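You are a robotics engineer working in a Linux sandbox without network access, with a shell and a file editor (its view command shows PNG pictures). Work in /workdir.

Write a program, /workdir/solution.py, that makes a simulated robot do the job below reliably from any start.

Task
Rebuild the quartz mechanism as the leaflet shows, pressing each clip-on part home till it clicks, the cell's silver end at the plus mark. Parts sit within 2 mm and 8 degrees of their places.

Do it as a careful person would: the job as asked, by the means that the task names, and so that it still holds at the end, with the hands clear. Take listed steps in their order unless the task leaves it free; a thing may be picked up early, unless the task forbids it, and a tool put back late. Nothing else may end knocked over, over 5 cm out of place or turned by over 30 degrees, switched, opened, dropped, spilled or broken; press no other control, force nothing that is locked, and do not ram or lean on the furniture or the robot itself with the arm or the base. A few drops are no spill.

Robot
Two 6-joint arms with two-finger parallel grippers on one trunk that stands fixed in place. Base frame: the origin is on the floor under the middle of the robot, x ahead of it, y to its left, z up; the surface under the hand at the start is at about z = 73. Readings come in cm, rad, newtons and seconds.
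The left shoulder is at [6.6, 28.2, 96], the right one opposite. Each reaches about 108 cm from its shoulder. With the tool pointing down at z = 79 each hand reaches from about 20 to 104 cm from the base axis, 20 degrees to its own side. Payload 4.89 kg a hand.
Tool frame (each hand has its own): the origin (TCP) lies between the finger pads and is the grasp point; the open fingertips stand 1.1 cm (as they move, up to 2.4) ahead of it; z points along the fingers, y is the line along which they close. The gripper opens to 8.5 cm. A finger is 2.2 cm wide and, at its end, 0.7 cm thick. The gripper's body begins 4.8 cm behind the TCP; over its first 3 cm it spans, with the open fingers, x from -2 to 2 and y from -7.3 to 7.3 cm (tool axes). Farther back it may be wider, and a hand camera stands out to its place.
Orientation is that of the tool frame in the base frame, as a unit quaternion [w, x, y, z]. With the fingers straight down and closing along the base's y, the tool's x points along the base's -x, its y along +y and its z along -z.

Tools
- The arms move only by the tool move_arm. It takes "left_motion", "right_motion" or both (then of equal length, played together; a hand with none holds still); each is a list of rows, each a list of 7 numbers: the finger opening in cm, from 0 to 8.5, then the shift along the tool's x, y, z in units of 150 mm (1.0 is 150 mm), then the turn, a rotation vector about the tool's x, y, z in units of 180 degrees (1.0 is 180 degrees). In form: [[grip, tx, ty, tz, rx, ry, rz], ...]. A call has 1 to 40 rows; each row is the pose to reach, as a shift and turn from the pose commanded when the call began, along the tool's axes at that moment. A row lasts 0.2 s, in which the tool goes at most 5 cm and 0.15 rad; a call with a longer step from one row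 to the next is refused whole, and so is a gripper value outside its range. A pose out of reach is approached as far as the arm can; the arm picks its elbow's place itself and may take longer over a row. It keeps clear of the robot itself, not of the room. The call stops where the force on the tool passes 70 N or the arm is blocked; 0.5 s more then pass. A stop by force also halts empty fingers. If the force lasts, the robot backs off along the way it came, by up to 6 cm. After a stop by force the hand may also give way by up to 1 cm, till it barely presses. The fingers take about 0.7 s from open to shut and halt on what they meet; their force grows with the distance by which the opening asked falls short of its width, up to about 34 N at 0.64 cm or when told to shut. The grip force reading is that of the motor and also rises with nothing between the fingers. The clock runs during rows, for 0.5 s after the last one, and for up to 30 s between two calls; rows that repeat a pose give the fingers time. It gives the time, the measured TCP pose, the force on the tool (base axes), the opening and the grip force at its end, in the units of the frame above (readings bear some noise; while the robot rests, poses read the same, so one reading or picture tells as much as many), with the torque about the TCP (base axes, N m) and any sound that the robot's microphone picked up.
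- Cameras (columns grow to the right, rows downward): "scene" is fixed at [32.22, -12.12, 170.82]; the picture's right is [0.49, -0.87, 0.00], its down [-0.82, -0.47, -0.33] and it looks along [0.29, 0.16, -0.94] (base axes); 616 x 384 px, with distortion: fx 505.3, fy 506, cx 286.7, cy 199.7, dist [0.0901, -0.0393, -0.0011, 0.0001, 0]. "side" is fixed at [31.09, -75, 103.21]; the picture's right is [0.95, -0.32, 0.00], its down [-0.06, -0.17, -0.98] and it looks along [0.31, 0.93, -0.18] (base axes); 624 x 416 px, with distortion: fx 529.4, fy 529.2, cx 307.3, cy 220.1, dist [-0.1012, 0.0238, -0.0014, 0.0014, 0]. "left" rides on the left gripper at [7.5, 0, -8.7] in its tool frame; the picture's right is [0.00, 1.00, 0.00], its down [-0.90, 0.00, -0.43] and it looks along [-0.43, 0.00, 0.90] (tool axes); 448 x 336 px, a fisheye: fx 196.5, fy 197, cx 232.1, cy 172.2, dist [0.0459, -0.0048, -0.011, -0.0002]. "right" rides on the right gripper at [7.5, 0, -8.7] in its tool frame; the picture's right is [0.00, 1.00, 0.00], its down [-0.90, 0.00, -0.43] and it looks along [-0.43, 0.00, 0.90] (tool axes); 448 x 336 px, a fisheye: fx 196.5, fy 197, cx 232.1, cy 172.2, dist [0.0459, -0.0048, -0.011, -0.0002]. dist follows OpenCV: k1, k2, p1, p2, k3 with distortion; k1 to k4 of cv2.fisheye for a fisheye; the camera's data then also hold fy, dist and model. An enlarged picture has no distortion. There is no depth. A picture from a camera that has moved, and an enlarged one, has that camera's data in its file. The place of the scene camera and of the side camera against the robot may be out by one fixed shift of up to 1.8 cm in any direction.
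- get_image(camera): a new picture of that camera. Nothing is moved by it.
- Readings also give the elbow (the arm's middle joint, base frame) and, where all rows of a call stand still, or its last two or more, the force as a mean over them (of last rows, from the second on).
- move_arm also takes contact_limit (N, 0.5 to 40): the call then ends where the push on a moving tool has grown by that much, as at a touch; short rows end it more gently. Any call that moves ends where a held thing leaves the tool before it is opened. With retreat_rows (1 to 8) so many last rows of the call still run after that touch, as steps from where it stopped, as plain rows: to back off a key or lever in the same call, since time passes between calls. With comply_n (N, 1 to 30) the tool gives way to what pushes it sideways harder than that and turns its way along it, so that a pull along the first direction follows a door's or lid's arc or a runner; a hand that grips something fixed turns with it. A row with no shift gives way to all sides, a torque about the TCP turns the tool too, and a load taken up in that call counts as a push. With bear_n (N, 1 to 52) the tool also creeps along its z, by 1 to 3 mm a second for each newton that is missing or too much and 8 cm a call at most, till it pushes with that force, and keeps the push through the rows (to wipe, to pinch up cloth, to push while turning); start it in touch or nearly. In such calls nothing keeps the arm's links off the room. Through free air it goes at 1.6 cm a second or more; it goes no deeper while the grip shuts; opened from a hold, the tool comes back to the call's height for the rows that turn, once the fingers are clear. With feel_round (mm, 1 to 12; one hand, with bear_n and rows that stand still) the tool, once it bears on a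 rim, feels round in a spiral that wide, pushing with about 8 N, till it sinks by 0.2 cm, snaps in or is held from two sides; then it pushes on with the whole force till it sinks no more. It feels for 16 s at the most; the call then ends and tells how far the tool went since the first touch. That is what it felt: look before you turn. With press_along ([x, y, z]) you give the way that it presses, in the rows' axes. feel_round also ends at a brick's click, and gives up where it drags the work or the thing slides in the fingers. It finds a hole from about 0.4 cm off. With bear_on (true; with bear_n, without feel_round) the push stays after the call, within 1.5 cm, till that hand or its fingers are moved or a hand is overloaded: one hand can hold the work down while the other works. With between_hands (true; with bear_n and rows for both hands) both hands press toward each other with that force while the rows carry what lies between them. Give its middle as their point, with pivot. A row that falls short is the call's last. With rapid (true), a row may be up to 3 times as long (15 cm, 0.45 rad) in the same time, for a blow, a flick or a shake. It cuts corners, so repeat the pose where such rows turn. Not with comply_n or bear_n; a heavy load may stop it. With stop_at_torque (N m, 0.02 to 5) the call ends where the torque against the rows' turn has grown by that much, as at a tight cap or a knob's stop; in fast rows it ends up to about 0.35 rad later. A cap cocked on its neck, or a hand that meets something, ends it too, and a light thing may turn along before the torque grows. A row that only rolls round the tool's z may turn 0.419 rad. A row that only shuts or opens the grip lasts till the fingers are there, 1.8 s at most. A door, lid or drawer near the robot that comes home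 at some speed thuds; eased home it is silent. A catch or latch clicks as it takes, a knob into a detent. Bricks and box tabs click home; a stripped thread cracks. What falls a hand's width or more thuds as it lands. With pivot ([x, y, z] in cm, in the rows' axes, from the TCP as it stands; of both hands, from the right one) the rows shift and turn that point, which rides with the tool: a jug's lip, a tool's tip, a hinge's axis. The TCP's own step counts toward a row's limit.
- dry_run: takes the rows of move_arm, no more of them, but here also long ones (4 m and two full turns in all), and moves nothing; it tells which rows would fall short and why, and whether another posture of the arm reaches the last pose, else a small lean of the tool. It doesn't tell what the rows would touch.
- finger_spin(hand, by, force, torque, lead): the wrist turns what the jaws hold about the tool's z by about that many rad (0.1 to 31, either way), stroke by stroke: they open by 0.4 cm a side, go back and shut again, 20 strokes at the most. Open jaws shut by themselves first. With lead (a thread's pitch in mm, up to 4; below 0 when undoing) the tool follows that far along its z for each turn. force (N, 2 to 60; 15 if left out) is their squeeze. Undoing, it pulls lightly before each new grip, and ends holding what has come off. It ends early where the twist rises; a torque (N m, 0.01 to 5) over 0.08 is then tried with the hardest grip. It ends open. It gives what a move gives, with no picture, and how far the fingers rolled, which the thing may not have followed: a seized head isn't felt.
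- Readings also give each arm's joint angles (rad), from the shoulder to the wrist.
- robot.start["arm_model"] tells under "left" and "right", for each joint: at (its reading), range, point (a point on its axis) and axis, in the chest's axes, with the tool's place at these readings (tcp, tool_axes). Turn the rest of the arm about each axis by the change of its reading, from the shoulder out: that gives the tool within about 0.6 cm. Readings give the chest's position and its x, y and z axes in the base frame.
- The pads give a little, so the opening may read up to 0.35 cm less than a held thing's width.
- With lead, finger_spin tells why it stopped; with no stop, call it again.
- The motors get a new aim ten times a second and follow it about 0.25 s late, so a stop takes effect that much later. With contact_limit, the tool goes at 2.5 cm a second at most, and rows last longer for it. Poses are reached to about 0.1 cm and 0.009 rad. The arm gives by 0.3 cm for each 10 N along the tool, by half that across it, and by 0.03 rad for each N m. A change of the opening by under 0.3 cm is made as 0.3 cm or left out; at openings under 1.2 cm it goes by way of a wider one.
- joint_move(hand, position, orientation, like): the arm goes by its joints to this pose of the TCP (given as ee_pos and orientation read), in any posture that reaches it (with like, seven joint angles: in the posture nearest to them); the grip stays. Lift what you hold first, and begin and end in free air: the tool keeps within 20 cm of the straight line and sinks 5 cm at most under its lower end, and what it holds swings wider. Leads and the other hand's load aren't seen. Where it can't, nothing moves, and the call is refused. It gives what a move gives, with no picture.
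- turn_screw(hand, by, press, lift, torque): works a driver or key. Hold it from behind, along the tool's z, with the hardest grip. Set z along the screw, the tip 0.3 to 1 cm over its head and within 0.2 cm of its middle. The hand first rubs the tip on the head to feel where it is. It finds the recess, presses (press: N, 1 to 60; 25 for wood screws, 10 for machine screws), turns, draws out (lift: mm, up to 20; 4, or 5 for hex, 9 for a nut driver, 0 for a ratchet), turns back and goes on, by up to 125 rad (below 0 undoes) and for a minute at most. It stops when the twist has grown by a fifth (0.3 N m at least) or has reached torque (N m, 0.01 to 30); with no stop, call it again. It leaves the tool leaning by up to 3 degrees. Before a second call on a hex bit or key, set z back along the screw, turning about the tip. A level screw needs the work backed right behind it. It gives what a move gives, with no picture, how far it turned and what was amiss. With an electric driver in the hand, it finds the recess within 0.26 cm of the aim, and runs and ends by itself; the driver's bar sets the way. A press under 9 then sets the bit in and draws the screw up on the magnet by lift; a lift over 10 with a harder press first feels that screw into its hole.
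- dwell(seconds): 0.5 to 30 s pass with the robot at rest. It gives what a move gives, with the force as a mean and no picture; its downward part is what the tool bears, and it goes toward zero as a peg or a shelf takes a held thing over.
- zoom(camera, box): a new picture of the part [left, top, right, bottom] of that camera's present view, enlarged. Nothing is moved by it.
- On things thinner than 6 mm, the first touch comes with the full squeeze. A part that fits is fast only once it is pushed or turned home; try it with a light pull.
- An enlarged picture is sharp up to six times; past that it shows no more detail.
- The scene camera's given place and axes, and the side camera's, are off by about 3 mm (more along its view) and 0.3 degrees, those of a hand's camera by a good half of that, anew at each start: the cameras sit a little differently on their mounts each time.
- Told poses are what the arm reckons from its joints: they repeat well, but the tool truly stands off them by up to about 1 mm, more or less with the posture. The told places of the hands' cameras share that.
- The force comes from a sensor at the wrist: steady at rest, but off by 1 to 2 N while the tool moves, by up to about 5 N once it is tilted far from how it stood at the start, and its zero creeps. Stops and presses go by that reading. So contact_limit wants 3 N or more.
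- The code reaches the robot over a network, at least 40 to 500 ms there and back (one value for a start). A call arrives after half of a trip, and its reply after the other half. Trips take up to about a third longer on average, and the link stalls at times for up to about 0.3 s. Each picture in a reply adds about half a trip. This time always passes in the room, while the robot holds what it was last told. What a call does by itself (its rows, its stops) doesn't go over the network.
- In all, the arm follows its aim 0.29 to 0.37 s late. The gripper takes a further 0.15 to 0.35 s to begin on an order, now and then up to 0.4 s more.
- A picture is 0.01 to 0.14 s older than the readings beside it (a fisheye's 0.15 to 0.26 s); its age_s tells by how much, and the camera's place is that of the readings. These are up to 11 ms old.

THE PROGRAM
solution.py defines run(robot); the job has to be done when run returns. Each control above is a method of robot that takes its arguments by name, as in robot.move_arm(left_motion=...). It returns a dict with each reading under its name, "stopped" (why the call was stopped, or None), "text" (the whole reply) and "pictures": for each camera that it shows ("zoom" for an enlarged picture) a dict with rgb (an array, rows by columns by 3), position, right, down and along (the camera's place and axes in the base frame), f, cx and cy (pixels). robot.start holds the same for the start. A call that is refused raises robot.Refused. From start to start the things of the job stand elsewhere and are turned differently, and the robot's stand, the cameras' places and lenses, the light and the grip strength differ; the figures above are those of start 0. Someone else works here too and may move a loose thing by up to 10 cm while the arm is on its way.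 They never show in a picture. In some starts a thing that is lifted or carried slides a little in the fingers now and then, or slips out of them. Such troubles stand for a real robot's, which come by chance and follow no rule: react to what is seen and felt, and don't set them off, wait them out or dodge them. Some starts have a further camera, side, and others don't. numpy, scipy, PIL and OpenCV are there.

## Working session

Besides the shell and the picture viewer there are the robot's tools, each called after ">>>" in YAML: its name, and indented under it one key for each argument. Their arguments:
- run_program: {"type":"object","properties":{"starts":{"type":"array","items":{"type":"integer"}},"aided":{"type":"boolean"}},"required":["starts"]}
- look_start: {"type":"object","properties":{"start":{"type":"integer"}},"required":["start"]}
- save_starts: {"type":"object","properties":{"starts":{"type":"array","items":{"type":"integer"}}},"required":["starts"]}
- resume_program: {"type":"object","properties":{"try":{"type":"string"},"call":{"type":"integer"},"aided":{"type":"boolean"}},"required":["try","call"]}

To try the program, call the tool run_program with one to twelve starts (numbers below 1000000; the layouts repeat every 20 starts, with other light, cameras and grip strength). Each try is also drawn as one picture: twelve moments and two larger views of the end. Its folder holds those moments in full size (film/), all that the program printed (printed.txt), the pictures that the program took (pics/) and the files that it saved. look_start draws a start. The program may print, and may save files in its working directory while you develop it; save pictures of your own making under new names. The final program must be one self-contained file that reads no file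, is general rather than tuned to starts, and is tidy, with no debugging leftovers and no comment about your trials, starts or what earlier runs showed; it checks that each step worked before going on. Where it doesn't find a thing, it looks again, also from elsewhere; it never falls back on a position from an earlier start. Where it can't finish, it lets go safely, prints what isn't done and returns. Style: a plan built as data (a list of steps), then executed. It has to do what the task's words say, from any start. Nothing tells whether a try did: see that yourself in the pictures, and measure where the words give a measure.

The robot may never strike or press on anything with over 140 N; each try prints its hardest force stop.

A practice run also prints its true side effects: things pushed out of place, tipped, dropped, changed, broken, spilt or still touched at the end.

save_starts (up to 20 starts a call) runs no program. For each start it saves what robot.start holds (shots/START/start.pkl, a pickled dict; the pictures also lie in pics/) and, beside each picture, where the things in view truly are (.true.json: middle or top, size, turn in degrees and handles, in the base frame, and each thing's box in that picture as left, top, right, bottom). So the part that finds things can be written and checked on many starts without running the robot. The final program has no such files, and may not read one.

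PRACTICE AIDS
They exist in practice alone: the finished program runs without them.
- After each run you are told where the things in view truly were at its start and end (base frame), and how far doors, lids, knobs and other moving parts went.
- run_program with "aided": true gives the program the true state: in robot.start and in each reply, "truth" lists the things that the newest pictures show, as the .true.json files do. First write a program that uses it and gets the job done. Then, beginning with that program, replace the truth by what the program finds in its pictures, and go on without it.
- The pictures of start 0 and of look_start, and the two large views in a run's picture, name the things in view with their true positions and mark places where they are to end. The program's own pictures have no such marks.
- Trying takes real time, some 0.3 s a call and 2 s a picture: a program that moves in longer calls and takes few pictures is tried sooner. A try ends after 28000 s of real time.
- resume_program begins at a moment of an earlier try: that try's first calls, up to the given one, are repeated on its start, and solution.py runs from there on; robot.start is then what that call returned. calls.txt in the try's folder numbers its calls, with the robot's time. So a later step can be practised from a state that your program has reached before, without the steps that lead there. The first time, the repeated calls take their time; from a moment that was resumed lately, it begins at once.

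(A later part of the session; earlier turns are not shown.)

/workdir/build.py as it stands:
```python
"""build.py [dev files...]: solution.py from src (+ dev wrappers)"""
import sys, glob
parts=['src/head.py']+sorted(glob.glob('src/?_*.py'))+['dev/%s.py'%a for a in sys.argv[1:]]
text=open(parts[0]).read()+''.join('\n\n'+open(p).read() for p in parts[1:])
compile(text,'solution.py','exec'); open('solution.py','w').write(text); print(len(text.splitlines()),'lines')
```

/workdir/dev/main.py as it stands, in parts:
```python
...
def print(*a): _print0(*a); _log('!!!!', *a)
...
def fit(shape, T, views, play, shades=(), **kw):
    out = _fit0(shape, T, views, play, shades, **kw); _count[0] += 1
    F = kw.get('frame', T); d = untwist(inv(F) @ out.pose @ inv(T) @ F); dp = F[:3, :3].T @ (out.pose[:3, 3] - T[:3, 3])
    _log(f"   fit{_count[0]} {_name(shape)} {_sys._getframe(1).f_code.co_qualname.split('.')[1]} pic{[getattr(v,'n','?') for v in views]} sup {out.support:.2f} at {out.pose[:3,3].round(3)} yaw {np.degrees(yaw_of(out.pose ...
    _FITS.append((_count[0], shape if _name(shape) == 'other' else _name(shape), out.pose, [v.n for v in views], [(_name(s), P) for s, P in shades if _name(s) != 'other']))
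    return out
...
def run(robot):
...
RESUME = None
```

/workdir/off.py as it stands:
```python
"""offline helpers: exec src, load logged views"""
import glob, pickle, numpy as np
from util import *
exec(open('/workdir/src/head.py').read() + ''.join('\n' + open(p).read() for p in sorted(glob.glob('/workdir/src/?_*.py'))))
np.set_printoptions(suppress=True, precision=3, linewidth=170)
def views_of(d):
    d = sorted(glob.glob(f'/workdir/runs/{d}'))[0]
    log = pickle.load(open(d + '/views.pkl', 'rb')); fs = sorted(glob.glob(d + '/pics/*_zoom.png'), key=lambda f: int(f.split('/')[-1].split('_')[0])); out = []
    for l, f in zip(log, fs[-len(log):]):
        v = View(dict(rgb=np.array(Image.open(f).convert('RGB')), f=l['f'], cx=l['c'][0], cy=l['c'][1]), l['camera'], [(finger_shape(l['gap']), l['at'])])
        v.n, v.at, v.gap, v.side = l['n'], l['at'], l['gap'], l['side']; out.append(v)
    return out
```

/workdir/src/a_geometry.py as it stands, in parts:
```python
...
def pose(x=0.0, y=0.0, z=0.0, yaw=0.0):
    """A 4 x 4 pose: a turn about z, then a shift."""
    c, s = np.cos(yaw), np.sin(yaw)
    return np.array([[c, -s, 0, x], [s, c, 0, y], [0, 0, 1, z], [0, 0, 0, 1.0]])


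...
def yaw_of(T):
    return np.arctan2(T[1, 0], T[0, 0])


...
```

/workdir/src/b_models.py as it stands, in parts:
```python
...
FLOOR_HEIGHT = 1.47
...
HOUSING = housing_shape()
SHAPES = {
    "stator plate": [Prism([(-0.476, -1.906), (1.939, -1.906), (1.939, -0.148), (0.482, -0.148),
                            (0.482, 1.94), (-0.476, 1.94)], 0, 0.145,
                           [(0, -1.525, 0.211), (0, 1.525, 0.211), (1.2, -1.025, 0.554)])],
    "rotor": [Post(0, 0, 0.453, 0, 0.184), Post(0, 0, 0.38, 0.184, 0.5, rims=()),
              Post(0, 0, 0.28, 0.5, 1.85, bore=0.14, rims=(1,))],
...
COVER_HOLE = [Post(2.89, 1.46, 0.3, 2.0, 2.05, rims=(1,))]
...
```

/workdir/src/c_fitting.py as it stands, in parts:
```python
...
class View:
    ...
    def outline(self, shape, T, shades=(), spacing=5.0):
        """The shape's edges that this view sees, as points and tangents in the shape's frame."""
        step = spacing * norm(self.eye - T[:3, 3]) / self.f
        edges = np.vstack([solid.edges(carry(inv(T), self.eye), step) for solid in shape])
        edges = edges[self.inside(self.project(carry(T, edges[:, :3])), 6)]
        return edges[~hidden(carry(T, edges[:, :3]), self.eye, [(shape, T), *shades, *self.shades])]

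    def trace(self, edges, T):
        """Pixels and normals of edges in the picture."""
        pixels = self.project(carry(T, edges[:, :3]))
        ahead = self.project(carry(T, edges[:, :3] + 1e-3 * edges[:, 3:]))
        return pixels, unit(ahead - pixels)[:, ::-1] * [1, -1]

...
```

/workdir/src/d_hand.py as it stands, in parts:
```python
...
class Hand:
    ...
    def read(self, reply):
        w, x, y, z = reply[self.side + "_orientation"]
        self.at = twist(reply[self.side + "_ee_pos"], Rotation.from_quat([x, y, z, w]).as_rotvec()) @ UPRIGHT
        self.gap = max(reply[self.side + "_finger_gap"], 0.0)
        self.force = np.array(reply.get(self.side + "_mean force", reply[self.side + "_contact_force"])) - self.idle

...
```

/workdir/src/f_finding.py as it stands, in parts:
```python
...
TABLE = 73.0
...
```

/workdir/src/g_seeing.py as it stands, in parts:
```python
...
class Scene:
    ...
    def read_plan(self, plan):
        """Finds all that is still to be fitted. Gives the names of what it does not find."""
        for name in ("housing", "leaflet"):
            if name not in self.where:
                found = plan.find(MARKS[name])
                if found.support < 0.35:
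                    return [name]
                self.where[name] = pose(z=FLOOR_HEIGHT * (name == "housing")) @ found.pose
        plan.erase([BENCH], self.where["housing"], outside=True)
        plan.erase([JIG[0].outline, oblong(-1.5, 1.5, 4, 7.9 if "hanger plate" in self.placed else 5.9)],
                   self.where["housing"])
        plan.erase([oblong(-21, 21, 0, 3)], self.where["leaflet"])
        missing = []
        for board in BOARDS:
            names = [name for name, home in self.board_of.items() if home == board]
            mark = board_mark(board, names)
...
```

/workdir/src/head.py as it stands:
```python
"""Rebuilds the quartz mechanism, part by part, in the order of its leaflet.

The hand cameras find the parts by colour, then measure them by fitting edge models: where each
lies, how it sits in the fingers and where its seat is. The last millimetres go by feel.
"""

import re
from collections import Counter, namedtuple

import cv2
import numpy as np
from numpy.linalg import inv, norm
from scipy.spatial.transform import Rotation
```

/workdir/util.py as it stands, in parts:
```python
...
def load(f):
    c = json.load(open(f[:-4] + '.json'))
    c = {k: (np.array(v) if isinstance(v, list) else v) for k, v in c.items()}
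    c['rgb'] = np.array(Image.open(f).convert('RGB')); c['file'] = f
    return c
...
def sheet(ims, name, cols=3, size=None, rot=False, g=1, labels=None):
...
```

>>> run_program:
  starts: [0,1,2,3,5]

```text
start 0: the program ran to its end; ended at 258 s after 134 calls; force stops 0; side effects: none; picture: runs/025_start0/film.png
truly, at the start (base frame, cm): stator plate middle [68.3, -16.7, 75.0], turned -89.0 degrees; copper coil middle [61.8, -6.7, 75.5], turned -89.0 degrees; rotor middle [56.8, 2.9, 73.9], turned -164.0 degrees; white gear middle [57.9, -0.3, 73.8], turned 29.0 degrees; yellow gear middle [67.0, 23.9, 73.7], turned 88.0 degrees; blue gear middle [55.5, 31.6, 75.5], turned -72.0 degrees; red gear middle [58.9, 21.1, 75.4], turned -72.0 degrees; green gear middle [51.9, 24.6, 75.4], turned -72.0 degrees; circuit card middle [61.6, -11.9, 74.9], turned -89.0 degrees; bridge plate middle [67.7, -9.0, 75.0], turned -89.0 degrees; gold contact middle [61.9, -17.5, 74.9], turned -89.0 degrees; silver contact middle [62.0, -21.8, 74.9], turned -89.0 degrees; smoky cover middle [50.6, 6.2, 74.1], turned -99.0 degrees; setting wheel middle [81.7, -17.5, 73.6], turned 29.0 degrees; hanger plate middle [68.1, -21.8, 75.0], turned -89.0 degrees; red cell middle [42.0, 6.0, 73.7], turned -36.0 degrees
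truly, at the end (base frame, cm): stator plate middle [68.3, -16.7, 75.0], turned -89.0 degrees; copper coil middle [61.8, -6.7, 75.5], turned -89.0 degrees; rotor middle [56.8, 2.9, 73.9], turned -164.0 degrees; white gear middle [57.9, -0.3, 73.8], turned 29.0 degrees; yellow gear middle [67.0, 23.9, 73.7], turned 88.0 degrees; blue gear middle [55.5, 31.6, 75.5], turned -72.0 degrees; red gear middle [58.9, 21.1, 75.4], turned -72.0 degrees; green gear middle [51.9, 24.6, 75.4], turned -72.0 degrees; circuit card middle [61.6, -11.9, 74.9], turned -89.0 degrees; bridge plate middle [67.7, -9.0, 75.0], turned -89.0 degrees; gold contact middle [61.9, -17.5, 74.9], turned -89.0 degrees; silver contact middle [62.0, -21.8, 74.9], turned -89.0 degrees; smoky cover middle [50.6, 6.2, 74.1], turned -99.0 degrees; setting wheel middle [81.7, -17.5, 73.6], turned 29.0 degrees; hanger plate middle [68.1, -21.8, 75.0], turned -89.0 degrees; red cell middle [42.0, 6.0, 73.7], turned -36.0 degrees
locate_housing (bench): the housing is not to be seen
locate_housing (bench): the housing is not to be seen
locate_housing (bench): the housing is not to be seen
locate_housing (bench): the housing is not to be seen
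locate_housing (bench): the housing is not to be seen
Not fitted: stator plate, rotor, copper coil, circuit card, white gear, yellow gear, blue gear, green gear, red gear, bridge plate, silver contact, gold contact, smoky cover, hanger plate, setting wheel, red cell
sim time 258.1 cpu 54

start 1: the program ran to its end; ended at 197 s after 134 calls; force stops 0; side effects: none; picture: runs/025_start1/film.png
truly, at the start (base frame, cm): stator plate middle [59.0, -20.3, 75.0], turned -83.0 degrees; copper coil middle [51.4, -11.0, 75.5], turned -83.0 degrees; rotor middle [34.6, -2.2, 73.9], turned 129.0 degrees; white gear middle [38.4, 17.0, 73.8], turned 54.0 degrees; yellow gear middle [58.3, 18.9, 73.7], turned 177.0 degrees; blue gear middle [52.4, 28.8, 75.5], turned -90.0 degrees; red gear middle [52.4, 17.8, 75.4], turned -90.0 degrees; green gear middle [46.8, 23.3, 75.4], turned -90.0 degrees; circuit card middle [51.8, -16.2, 74.9], turned -83.0 degrees; bridge plate middle [57.6, -12.7, 75.0], turned -83.0 degrees; gold contact middle [52.7, -21.8, 74.9], turned -83.0 degrees; silver contact middle [53.2, -26.0, 74.9], turned -83.0 degrees; smoky cover middle [42.3, 37.5, 74.1], turned 173.0 degrees; setting wheel middle [36.7, -26.9, 73.6], turned -72.0 degrees; hanger plate middle [59.3, -25.4, 75.0], turned -83.0 degrees; red cell middle [35.7, -10.0, 73.7], turned -31.0 degrees
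truly, at the end (base frame, cm): stator plate middle [59.0, -20.3, 75.0], turned -83.0 degrees; copper coil middle [51.4, -11.0, 75.5], turned -83.0 degrees; rotor middle [34.6, -2.2, 73.9], turned 129.0 degrees; white gear middle [38.4, 17.0, 73.8], turned 54.0 degrees; yellow gear middle [58.3, 18.9, 73.7], turned 177.0 degrees; blue gear middle [52.4, 28.8, 75.5], turned -90.0 degrees; red gear middle [52.4, 17.8, 75.4], turned -90.0 degrees; green gear middle [46.8, 23.3, 75.4], turned -90.0 degrees; circuit card middle [51.8, -16.2, 74.9], turned -83.0 degrees; bridge plate middle [57.6, -12.7, 75.0], turned -83.0 degrees; gold contact middle [52.7, -21.8, 74.9], turned -83.0 degrees; silver contact middle [53.2, -26.0, 74.9], turned -83.0 degrees; smoky cover middle [42.3, 37.5, 74.1], turned 173.0 degrees; setting wheel middle [36.7, -26.9, 73.6], turned -72.0 degrees; hanger plate middle [59.3, -25.4, 75.0], turned -83.0 degrees; red cell middle [35.7, -10.0, 73.7], turned -31.0 degrees
locate_housing (bench): the housing is not to be seen
locate_housing (bench): the housing is not to be seen
locate_housing (bench): the housing is not to be seen
locate_housing (bench): the housing is not to be seen
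locate_housing (bench): the housing is not to be seen
Not fitted: stator plate, rotor, copper coil, circuit card, white gear, yellow gear, blue gear, green gear, red gear, bridge plate, silver contact, gold contact, smoky cover, hanger plate, setting wheel, red cell
sim time 197.0 cpu 55

start 2: the program ran to its end; ended at 204 s after 134 calls; force stops 0; side effects: none; picture: runs/025_start2/film.png
truly, at the start (base frame, cm): stator plate middle [53.0, -21.4, 75.0], turned -89.0 degrees; copper coil middle [46.4, -11.4, 75.5], turned -89.0 degrees; rotor middle [44.8, -3.9, 73.9], turned -10.0 degrees; white gear middle [37.0, 10.5, 73.8], turned -54.0 degrees; yellow gear middle [60.9, 26.9, 73.7], turned -63.0 degrees; blue gear middle [46.6, 29.5, 75.5], turned -91.0 degrees; red gear middle [46.5, 18.5, 75.4], turned -91.0 degrees; green gear middle [41.0, 24.0, 75.4], turned -91.0 degrees; circuit card middle [46.2, -16.6, 74.9], turned -89.0 degrees; bridge plate middle [52.4, -13.7, 75.0], turned -89.0 degrees; gold contact middle [46.6, -22.2, 74.9], turned -89.0 degrees; silver contact middle [46.7, -26.5, 74.9], turned -89.0 degrees; smoky cover middle [34.7, -1.8, 74.1], turned -90.0 degrees; setting wheel middle [59.9, -8.2, 73.6], turned 77.0 degrees; hanger plate middle [52.8, -26.5, 75.0], turned -89.0 degrees; red cell middle [33.8, -20.8, 73.7], turned -44.0 degrees
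truly, at the end (base frame, cm): stator plate middle [53.0, -21.4, 75.0], turned -89.0 degrees; copper coil middle [46.4, -11.4, 75.5], turned -89.0 degrees; rotor middle [44.8, -3.9, 73.9], turned -10.0 degrees; white gear middle [37.0, 10.5, 73.8], turned -54.0 degrees; yellow gear middle [60.9, 26.9, 73.7], turned -63.0 degrees; blue gear middle [46.6, 29.5, 75.5], turned -91.0 degrees; red gear middle [46.5, 18.5, 75.4], turned -91.0 degrees; green gear middle [41.0, 24.0, 75.4], turned -91.0 degrees; circuit card middle [46.2, -16.6, 74.9], turned -89.0 degrees; bridge plate middle [52.4, -13.7, 75.0], turned -89.0 degrees; gold contact middle [46.6, -22.2, 74.9], turned -89.0 degrees; silver contact middle [46.7, -26.5, 74.9], turned -89.0 degrees; smoky cover middle [34.7, -1.8, 74.1], turned -90.0 degrees; setting wheel middle [59.9, -8.2, 73.6], turned 77.0 degrees; hanger plate middle [52.8, -26.5, 75.0], turned -89.0 degrees; red cell middle [33.8, -20.8, 73.7], turned -44.0 degrees
locate_housing (bench): the housing is not to be seen
locate_housing (bench): the housing is not to be seen
locate_housing (bench): the housing is not to be seen
locate_housing (bench): the housing is not to be seen
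locate_housing (bench): the housing is not to be seen
Not fitted: stator plate, rotor, copper coil, circuit card, white gear, yellow gear, blue gear, green gear, red gear, bridge plate, silver contact, gold contact, smoky cover, hanger plate, setting wheel, red cell
sim time 203.6 cpu 56

start 3: the program ran to its end; ended at 195 s after 134 calls; force stops 0; side effects: none; picture: runs/025_start3/film.png
truly, at the start (base frame, cm): stator plate middle [71.8, -19.5, 75.0], turned -101.0 degrees; copper coil middle [67.4, -8.4, 75.5], turned -101.0 degrees; rotor middle [53.1, 20.8, 73.9], turned 33.0 degrees; white gear middle [74.7, 2.7, 73.8], turned -53.0 degrees; yellow gear middle [68.2, 26.7, 73.7], turned 118.0 degrees; blue gear middle [62.4, 28.8, 75.5], turned -90.0 degrees; red gear middle [62.4, 17.8, 75.4], turned -90.0 degrees; green gear middle [56.8, 23.3, 75.4], turned -90.0 degrees; circuit card middle [66.2, -13.4, 74.9], turned -101.0 degrees; bridge plate middle [72.8, -11.8, 75.0], turned -101.0 degrees; gold contact middle [65.4, -19.0, 74.9], turned -101.0 degrees; silver contact middle [64.6, -23.2, 74.9], turned -101.0 degrees; smoky cover middle [47.7, -10.4, 74.1], turned 177.0 degrees; setting wheel middle [44.5, 9.7, 73.6], turned -17.0 degrees; hanger plate middle [70.6, -24.4, 75.0], turned -101.0 degrees; red cell middle [61.9, -27.5, 74.3], turned 91.0 degrees
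truly, at the end (base frame, cm): stator plate middle [71.8, -19.5, 75.0], turned -101.0 degrees; copper coil middle [67.4, -8.4, 75.5], turned -101.0 degrees; rotor middle [53.1, 20.8, 73.9], turned 33.0 degrees; white gear middle [74.7, 2.7, 73.8], turned -53.0 degrees; yellow gear middle [68.2, 26.7, 73.7], turned 118.0 degrees; blue gear middle [62.4, 28.8, 75.5], turned -90.0 degrees; red gear middle [62.4, 17.8, 75.4], turned -90.0 degrees; green gear middle [56.8, 23.3, 75.4], turned -90.0 degrees; circuit card middle [66.2, -13.4, 74.9], turned -101.0 degrees; bridge plate middle [72.8, -11.8, 75.0], turned -101.0 degrees; gold contact middle [65.4, -19.0, 74.9], turned -101.0 degrees; silver contact middle [64.6, -23.2, 74.9], turned -101.0 degrees; smoky cover middle [47.7, -10.4, 74.1], turned 177.0 degrees; setting wheel middle [44.5, 9.7, 73.6], turned -17.0 degrees; hanger plate middle [70.6, -24.4, 75.0], turned -101.0 degrees; red cell middle [61.9, -27.5, 74.3], turned 91.0 degrees
locate_housing (bench): the housing is not to be seen
locate_housing (bench): the housing is not to be seen
locate_housing (bench): the housing is not to be seen
locate_housing (bench): the housing is not to be seen
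locate_housing (bench): the housing is not to be seen
Not fitted: stator plate, rotor, copper coil, circuit card, white gear, yellow gear, blue gear, green gear, red gear, bridge plate, silver contact, gold contact, smoky cover, hanger plate, setting wheel, red cell
sim time 194.5 cpu 56

start 5: the program ran to its end; ended at 625 s after 387 calls; force stops 0; side effects: none; picture: runs/025_start5/film.png
truly, at the start (base frame, cm): stator plate middle [77.6, -17.0, 75.0], turned -93.0 degrees; copper coil middle [71.7, -6.5, 75.5], turned -93.0 degrees; rotor middle [78.2, 23.6, 73.9], turned 102.0 degrees; white gear middle [67.1, -1.0, 73.8], turned -62.0 degrees; yellow gear middle [72.3, 34.1, 74.7], turned 178.0 degrees; blue gear middle [68.9, 38.7, 75.5], turned -76.0 degrees; red gear middle [71.6, 28.0, 75.4], turned -76.0 degrees; green gear middle [64.8, 32.0, 75.4], turned -76.0 degrees; circuit card middle [71.2, -11.7, 74.9], turned -93.0 degrees; bridge plate middle [77.5, -9.2, 75.0], turned -93.0 degrees; gold contact middle [71.1, -17.4, 74.9], turned -93.0 degrees; silver contact middle [70.9, -21.6, 74.9], turned -93.0 degrees; smoky cover middle [58.6, 12.7, 74.1], turned 137.0 degrees; setting wheel middle [59.0, 3.8, 73.6], turned 108.0 degrees; hanger plate middle [77.0, -22.0, 75.0], turned -93.0 degrees; red cell middle [64.0, -14.7, 74.7], turned 11.0 degrees
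truly, at the end (base frame, cm): stator plate middle [72.5, 10.9, 74.6], turned -90.0 degrees; copper coil middle [72.5, 11.6, 75.2], turned -90.0 degrees; rotor middle [71.5, 10.4, 75.4], turned 143.0 degrees; white gear middle [72.7, 9.4, 75.6], turned -70.0 degrees; yellow gear middle [71.7, 8.0, 75.7], turned -153.0 degrees; blue gear middle [72.8, 6.7, 75.8], turned -55.0 degrees; red gear middle [71.5, 5.4, 75.9], turned -45.0 degrees; green gear middle [73.7, 4.8, 75.9], turned -145.0 degrees; circuit card middle [74.5, 8.4, 75.5], turned -90.0 degrees; bridge plate middle [72.0, 7.1, 76.6], turned -90.0 degrees; gold contact middle [77.4, 5.1, 75.4], turned -90.0 degrees; silver contact middle [77.4, 10.4, 75.4], turned -90.0 degrees; smoky cover middle [72.2, 7.7, 76.0], turned -90.0 degrees; setting wheel middle [73.7, 4.8, 77.7], turned 128.0 degrees; hanger plate middle [80.4, 7.7, 74.6], turned -90.0 degrees; red cell middle [77.4, 7.7, 75.8], turned -90.0 degrees
The mechanism is rebuilt.
sim time 625.1 cpu 36
```

```bash
cd /workdir
for s in 0 1 2 3; do grep "housing" runs/025_start$s/log.txt | head -4 | cut -c1-170; done; grep "fit.* housing" runs/025_start5/log.txt | cut -c1-150
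cat > show.py <<'E'
"""show.py RUN fit ids -> v/a.png overlays"""
import sys
from off import *
def fits_of(run):
    d=sorted(glob.glob(f'/workdir/runs/{run}*'))[0]; V={v.n:v for v in views_of(d.split('/')[-1])}
    sh=lambda n: HOUSING if n=='housing' else COVER_HOLE if n=='hole' else SHAPES.get(n)
    return {i:(n,sh(n),P,[V[k] for k in ns],[(sh(a),b) for a,b in shades]) for i,n,P,ns,shades in pickle.load(open(d+'/fits.pkl','rb'))},V
def overlay(v,shape,T,shades=(),scale=2):
    im=cv2.resize((255*(v.rgb/255.)**0.7).astype(np.uint8),None,fx=scale,fy=scale,interpolation=cv2.INTER_CUBIC)
    E=v.outline(shape,T,shades,4) if shape else []
    if len(E):
        uv=np.round((v.trace(E,T)[0]+.5)*scale-.5).astype(int)
        for a in (0,1):
            for b in (0,1): im[uv[:,1]+a,uv[:,0]+b]=(0,255,0)
    return im[::-1,::-1]
if __name__=='__main__':
    ims=[];lab=[];run=None
    for a in sys.argv[1:]:
        if '_' in a: F,V=fits_of(a); run=a; continue
        if a[0]=='p': ims.append(overlay(V[int(a[1:])],None,None))
        else: n,s,P,vs,shades=F[int(a)]; ims.append(overlay(vs[-1],s,P,shades))
        lab.append(run[9:]+':'+a)
    n=len(ims); cols=n if n<=3 else 2 if n==4 else 3 if n<=9 else 4
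    sheet(ims,'a',cols,{1:896,2:700,3:520,4:400}[cols],labels=lab)
E
python3 show.py 025_start0 7 8 025_start1 7
```

```text
   find housing 0.61 [64.   7.7 74. ] -90
== locate_housing bench c26 t36
   fit7 housing measure_housing pic[28] sup 0.30 at [63.662  7.796 75.442] yaw -89.7 d [ 0.06  0.06 -0.03] r [-0.  -0.   0.3]
   fit8 housing measure_housing pic[28] sup 0.30 at [63.662  7.796 75.442] yaw -89.7 d [ 0.06  0.06 -0.03] r [-0.  -0.   0.3]
   find housing 0.69 [54.   2.8 74. ] -90
== locate_housing bench c26 t24
   fit7 housing measure_housing pic[28] sup 0.25 at [53.613  2.957 75.473] yaw -89.9 d [0.06 0.02 0.  ] r [-0.  -0.   0.1]
   fit8 housing measure_housing pic[28] sup 0.22 at [53.208  2.681 75.47 ] yaw -90.1 d [0.01 0.01 0.  ] r [-0.  -0.  -0.1]
   find housing 0.68 [54.   2.7 74. ] -90
== locate_housing bench c26 t25
   fit7 housing measure_housing pic[28] sup 0.31 at [53.632  2.697 75.4  ] yaw -90.1 d [ 0.01 -0.01 -0.07] r [-0.  -0.  -0.1]
   fit8 housing measure_housing pic[28] sup 0.38 at [53.486  2.67  75.476] yaw -90.1 d [-0.07  0.05  0.01] r [-0.  -0.  -0.1]
   find housing 0.62 [63.8  2.7 74. ] -90
== locate_housing bench c26 t23
   fit7 housing measure_housing pic[28] sup 0.37 at [63.581  2.45  75.454] yaw -89.9 d [ 0.03  0.03 -0.02] r [-0.  -0.   0.1]
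   fit8 housing measure_housing pic[28] sup 0.37 at [63.581  2.45  75.454] yaw -89.9 d [ 0.03  0.03 -0.02] r [-0.  -0.   0.1]
   fit7 housing measure_housing pic[28] sup 0.83 at [74.043  7.756 74.445] yaw -90.0 d [-0.02  0.04 -0.03] r [-0.  0.  0.]
   fit17 housing measure_housing pic[40, 41] sup 0.78 at [74.099  7.769 74.522] yaw -89.9 d [-0.02 -0.02  0.05] r [0.1 0.1 0.1]
   fit26 housing measure_housing pic[64, 65] sup 0.80 at [74.047  7.667 74.473] yaw -90.1 d [0.01 0.02 0.  ] r [-0.1  0.  -0.2]
   fit37 housing measure_housing pic[82, 83] sup 0.81 at [74.101  7.712 74.461] yaw -90.1 d [-0.02  0.01 -0.01] r [-0.   0.1  0. ]
   fit53 housing measure_housing pic[103, 104] sup 0.71 at [74.134  7.709 74.445] yaw -90.1 d [ 0.04 -0.   -0.03] r [0. 0. 0.]
   fit64 housing measure_housing pic[124, 125] sup 0.77 at [74.106  7.735 74.462] yaw -90.1 d [-0.    0.   -0.01] r [-0.   0.1  0. ]
   fit75 housing measure_housing pic[144, 145] sup 0.81 at [74.102  7.68  74.463] yaw -90.0 d [ 0.01  0.01 -0.01] r [-0.1 -0.1  0.1]
   fit86 housing measure_housing pic[162, 163] sup 0.80 at [74.067  7.69  74.47 ] yaw -89.9 d [-0.    0.02 -0.  ] r [-0.  -0.   0.1]
   fit97 housing measure_housing pic[180, 181] sup 0.83 at [74.106  7.749 74.483] yaw -89.9 d [-0.01  0.02  0.01] r [ 0.  0. -0.]
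   fit108 housing measure_housing pic[198, 199] sup 0.68 at [74.107  7.731 74.456] yaw -90.1 d [-0.    0.04 -0.01] r [-0.  -0.  -0.2]
   fit119 housing measure_housing pic[217, 218] sup 0.81 at [74.111  7.756 74.437] yaw -89.9 d [ 0.01  0.   -0.03] r [-0.1  0.   0.2]
   fit131 housing measure_housing pic[241, 242] sup 0.74 at [74.09   7.737 74.518] yaw -90.4 d [-0.02  0.02  0.05] r [ 0.1  0.1 -0.5]
   fit147 housing measure_housing pic[266, 267] sup 0.73 at [74.05   7.713 74.505] yaw -89.8 d [0.02 0.   0.04] r [ 0.1 -0.1  0.6]
   fit160 housing measure_housing pic[291, 292] sup 0.74 at [74.035  7.649 74.461] yaw -89.9 d [-0.01  0.03 -0.01] r [ 0.   0.  -0.2]
   fit171 housing measure_housing pic[318, 319] sup 0.78 at [74.068  7.687 74.498] yaw -89.9 d [0.01 0.03 0.03] r [0. 0. 0.]
   fit180 housing measure_housing pic[350, 351] sup 0.74 at [74.073  7.737 74.455] yaw -89.9 d [-0.01  0.   -0.01] r [-0.1 -0.  -0. ]
   fit191 housing measure_housing pic[373, 374] sup 0.60 at [74.123  7.765 74.471] yaw -89.7 d [0.04 0.01 0.  ] r [-0.   0.   0.2]
```

View /workdir/v/a.png

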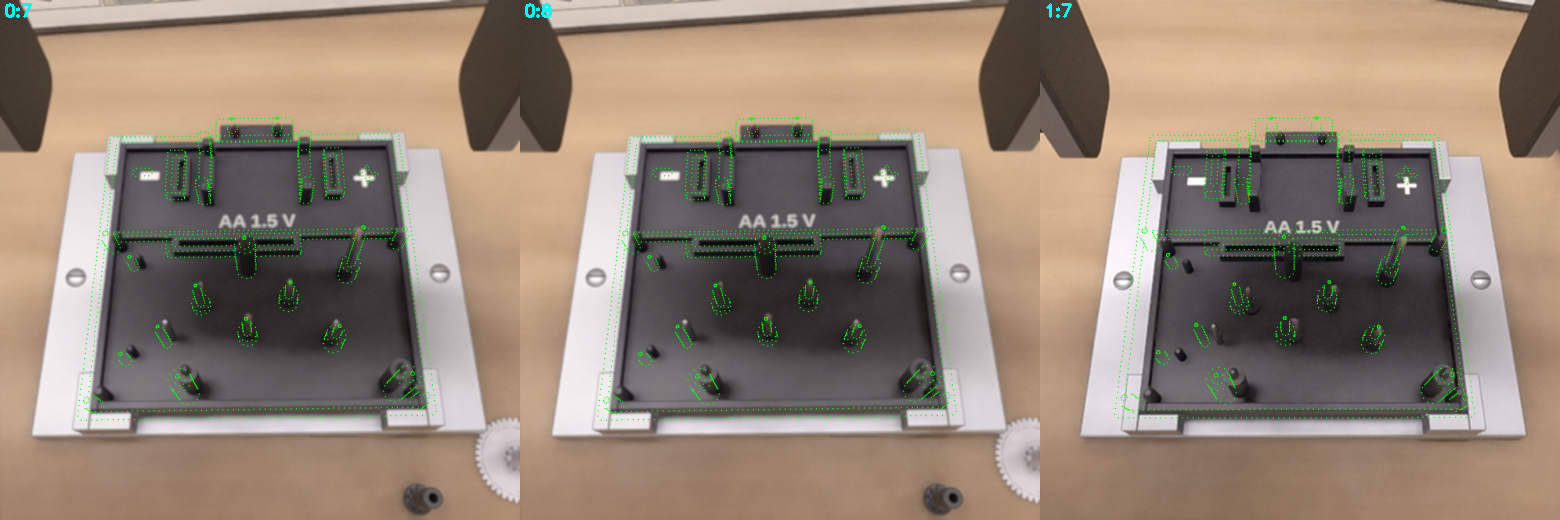

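```bash
cd /workdir && python3 - <<'E'
p='src/g_seeing.py'; s=open(p).read()
s=s.replace('''self.where[name] = pose(z=FLOOR_HEIGHT * (name == "housing")) @ found.pose''','''height = TABLE + FLOOR_HEIGHT * (name == "housing")
                self.where[name] = pose(*found.pose[:2, 3], height, yaw_of(found.pose))''')
open(p,'w').write(s)
E
cat > sm.py <<'E'
"""sm.py RUN: per-part summary of logs. fields: arm, sight support, in-hand supports, biggest in-hand change at hover, housing support, probes, snap force, seated support/offset"""
import sys,glob,re,numpy as np
def parse(d):
    parts=[];cur=None;act=None
    for l in open(d+'/log.txt'):
        m=re.match(r'== (\w+) (.*) c(\d+) t(\d+)',l)
        if m:
            act=m[1]
            if act=='take': cur=dict(name=m[2],c=int(m[3]),t=int(m[4]),probes=0,sight=[],held=[],hs=[],hous=[],F=0,snap=None,notes=[],hole=[],seat=None,arm='?',last=None); parts.append(cur)
            continue
        if cur is None: continue
        if l.startswith('!!!!'): cur['notes'].append(l[5:].strip()[:70])
        m=re.match(r'\s+fit(\d+) (.*?) (measure\w*|is_seated) pic\[.*?\] sup (\S+) at \[(.*?)\] yaw (\S+) d \[(.*?)\]',l)
        if m:
            sup=float(m[4]); k=m[3]
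            if m[2]=='hole': cur['hole'].append(sup)
            elif k in('measure','measure_in_slot'): cur['sight'].append(sup)
            elif k=='measure_held': cur['hs'].append(sup)
            elif k=='measure_housing': cur['hous'].append(sup)
            elif k=='is_seated': cur['seat']=sup
        m=re.match(r'\s+HELD .*change \[(.*?)\] tilt \[(.*?)\]',l)
        if m: cur['held'].append((np.array(m[1].split(),float),np.array(m[2].split(),float)))
        m=re.match(r' c(\d+) t(\d+) (\w) n(\d+) .*F \[(.*?)\](.*)',l)
        if m:
            F=float(m[5].split(',')[2]); cur['t1']=int(m[2])
            if act=='insert': cur['arm']=m[3]; cur['probes']+=m[4]=='7' and ' g0.00' in l and cur['hous']!=[]
            if 'heard' in m[6]:
                cur['snap']=f"{act[:7]}{max(F,cur['last'] or 0):.0f}" if 'snap' in m[6] else cur['snap']
                if m[6].strip()!='heard: snap' and 'heard: snap' not in m[6]: cur['notes'].append(m[6].strip()[:60])
            if 'stopped' in m[6] and 'as was asked' not in m[6]: cur['notes'].append(f'c{m[1]} '+m[6].strip()[:70])
            cur['last']=F
    return parts
if __name__=='__main__':
  full='-v' in sys.argv
  for d in sorted(glob.glob(f'/workdir/runs/{sys.argv[1]}*'),key=lambda d:int(d.split('start')[1])):
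    P=parse(d); out=[]
    for p in P:
        ch=max([np.abs(h[0]).max() for h in p['held'][1:]],default=0); ch0=np.abs(p['held'][0][0]).max() if p['held'] else 0
        hs=[p['hs'][i] for i in range(0,len(p['hs']),3)]; s=max(p['sight'],default=0)
        odd=p['notes'] or p['probes']>2 or ch>.05 or ch0>.16 or (p['sight'] and s<.55) or min(hs,default=1)<.5 or min(p['hous'],default=1)<.55 or (p['seat'] or 0)<.45 or (p['hole'] and abs(p['hole'][0]-p['hole'][1])<.3) or (p['snap'] or '').startswith('press_h') and float(p['snap'][7:])>33
        if full or odd: out.append(f"  c{p['c']} {p['name'][:8]} {p['arm']} see{s:.2f}{p['hole'] or ''} held{hs} ch{ch0:.2f}/{ch:.2f} H{p['hous']} probes{p['probes']} {p['snap'] or ''} seat{p['seat']} {' | '.join(p['notes'])}")
    print(d.split('/')[-1],'probes',''.join(str(p['probes']) for p in P)); print('\n'.join(out))
E
python3 sm.py 025_start5 -v; python3 build.py main
```

```text
025_start5 probes 1111111111111111
  c28 stator p r see0.84 held[0.73, 0.66] ch0.02/0.01 H[0.78] probes1  seat0.68 
  c52 rotor l see0.84 held[0.65, 0.69] ch0.02/0.01 H[0.8] probes1  seat0.83 
  c72 copper c l see0.75 held[0.57, 0.57] ch0.01/0.00 H[0.81] probes1  seat0.63 
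  c90 circuit  l see0.95 held[0.95, 0.99] ch0.04/0.01 H[0.71] probes1 press_h6 seat0.99 
  c113 white ge l see0.94 held[0.79, 0.76] ch0.02/0.01 H[0.77] probes1  seat0.9 
  c133 yellow g l see0.96 held[0.73, 0.83] ch0.05/0.01 H[0.81] probes1  seat0.93 
  c152 blue gea l see0.91 held[0.55, 0.49] ch0.05/0.04 H[0.8] probes1  seat0.94 
  c170 green ge l see0.86 held[0.64, 0.61] ch0.02/0.02 H[0.83] probes1  seat0.98 
  c188 red gear l see0.83 held[0.55, 0.72] ch0.06/0.06 H[0.68] probes1  seat0.95 
  c206 bridge p l see0.94 held[0.91, 0.82] ch0.02/0.01 H[0.81] probes1 press_h18 seat0.87 
  c230 silver c r see0.56 held[0.55, 0.61] ch0.09/0.01 H[0.74] probes1 press_h12 seat0.72 
  c253 gold con r see0.90 held[0.64, 0.67] ch0.07/0.02 H[0.73] probes1 press_h13 seat0.73 
  c279 smoky co l see0.85[0.23, 0.01] held[0.71, 0.65] ch0.02/0.01 H[0.74] probes1 press_h20 seat0.9 
  c306 hanger p r see0.68 held[0.78, 0.76] ch0.02/0.01 H[0.78] probes1 press_h18 seat0.69 
  c338 setting  l see0.81 held[0.56, 0.69] ch0.02/0.01 H[0.74] probes1 press_h14 seat0.7 
  c362 red cell l see0.84 held[0.73, 0.91] ch0.03/0.01 H[0.6] probes1 press_h17 seat0.82 The mechanism is rebuilt.
1431 lines
```

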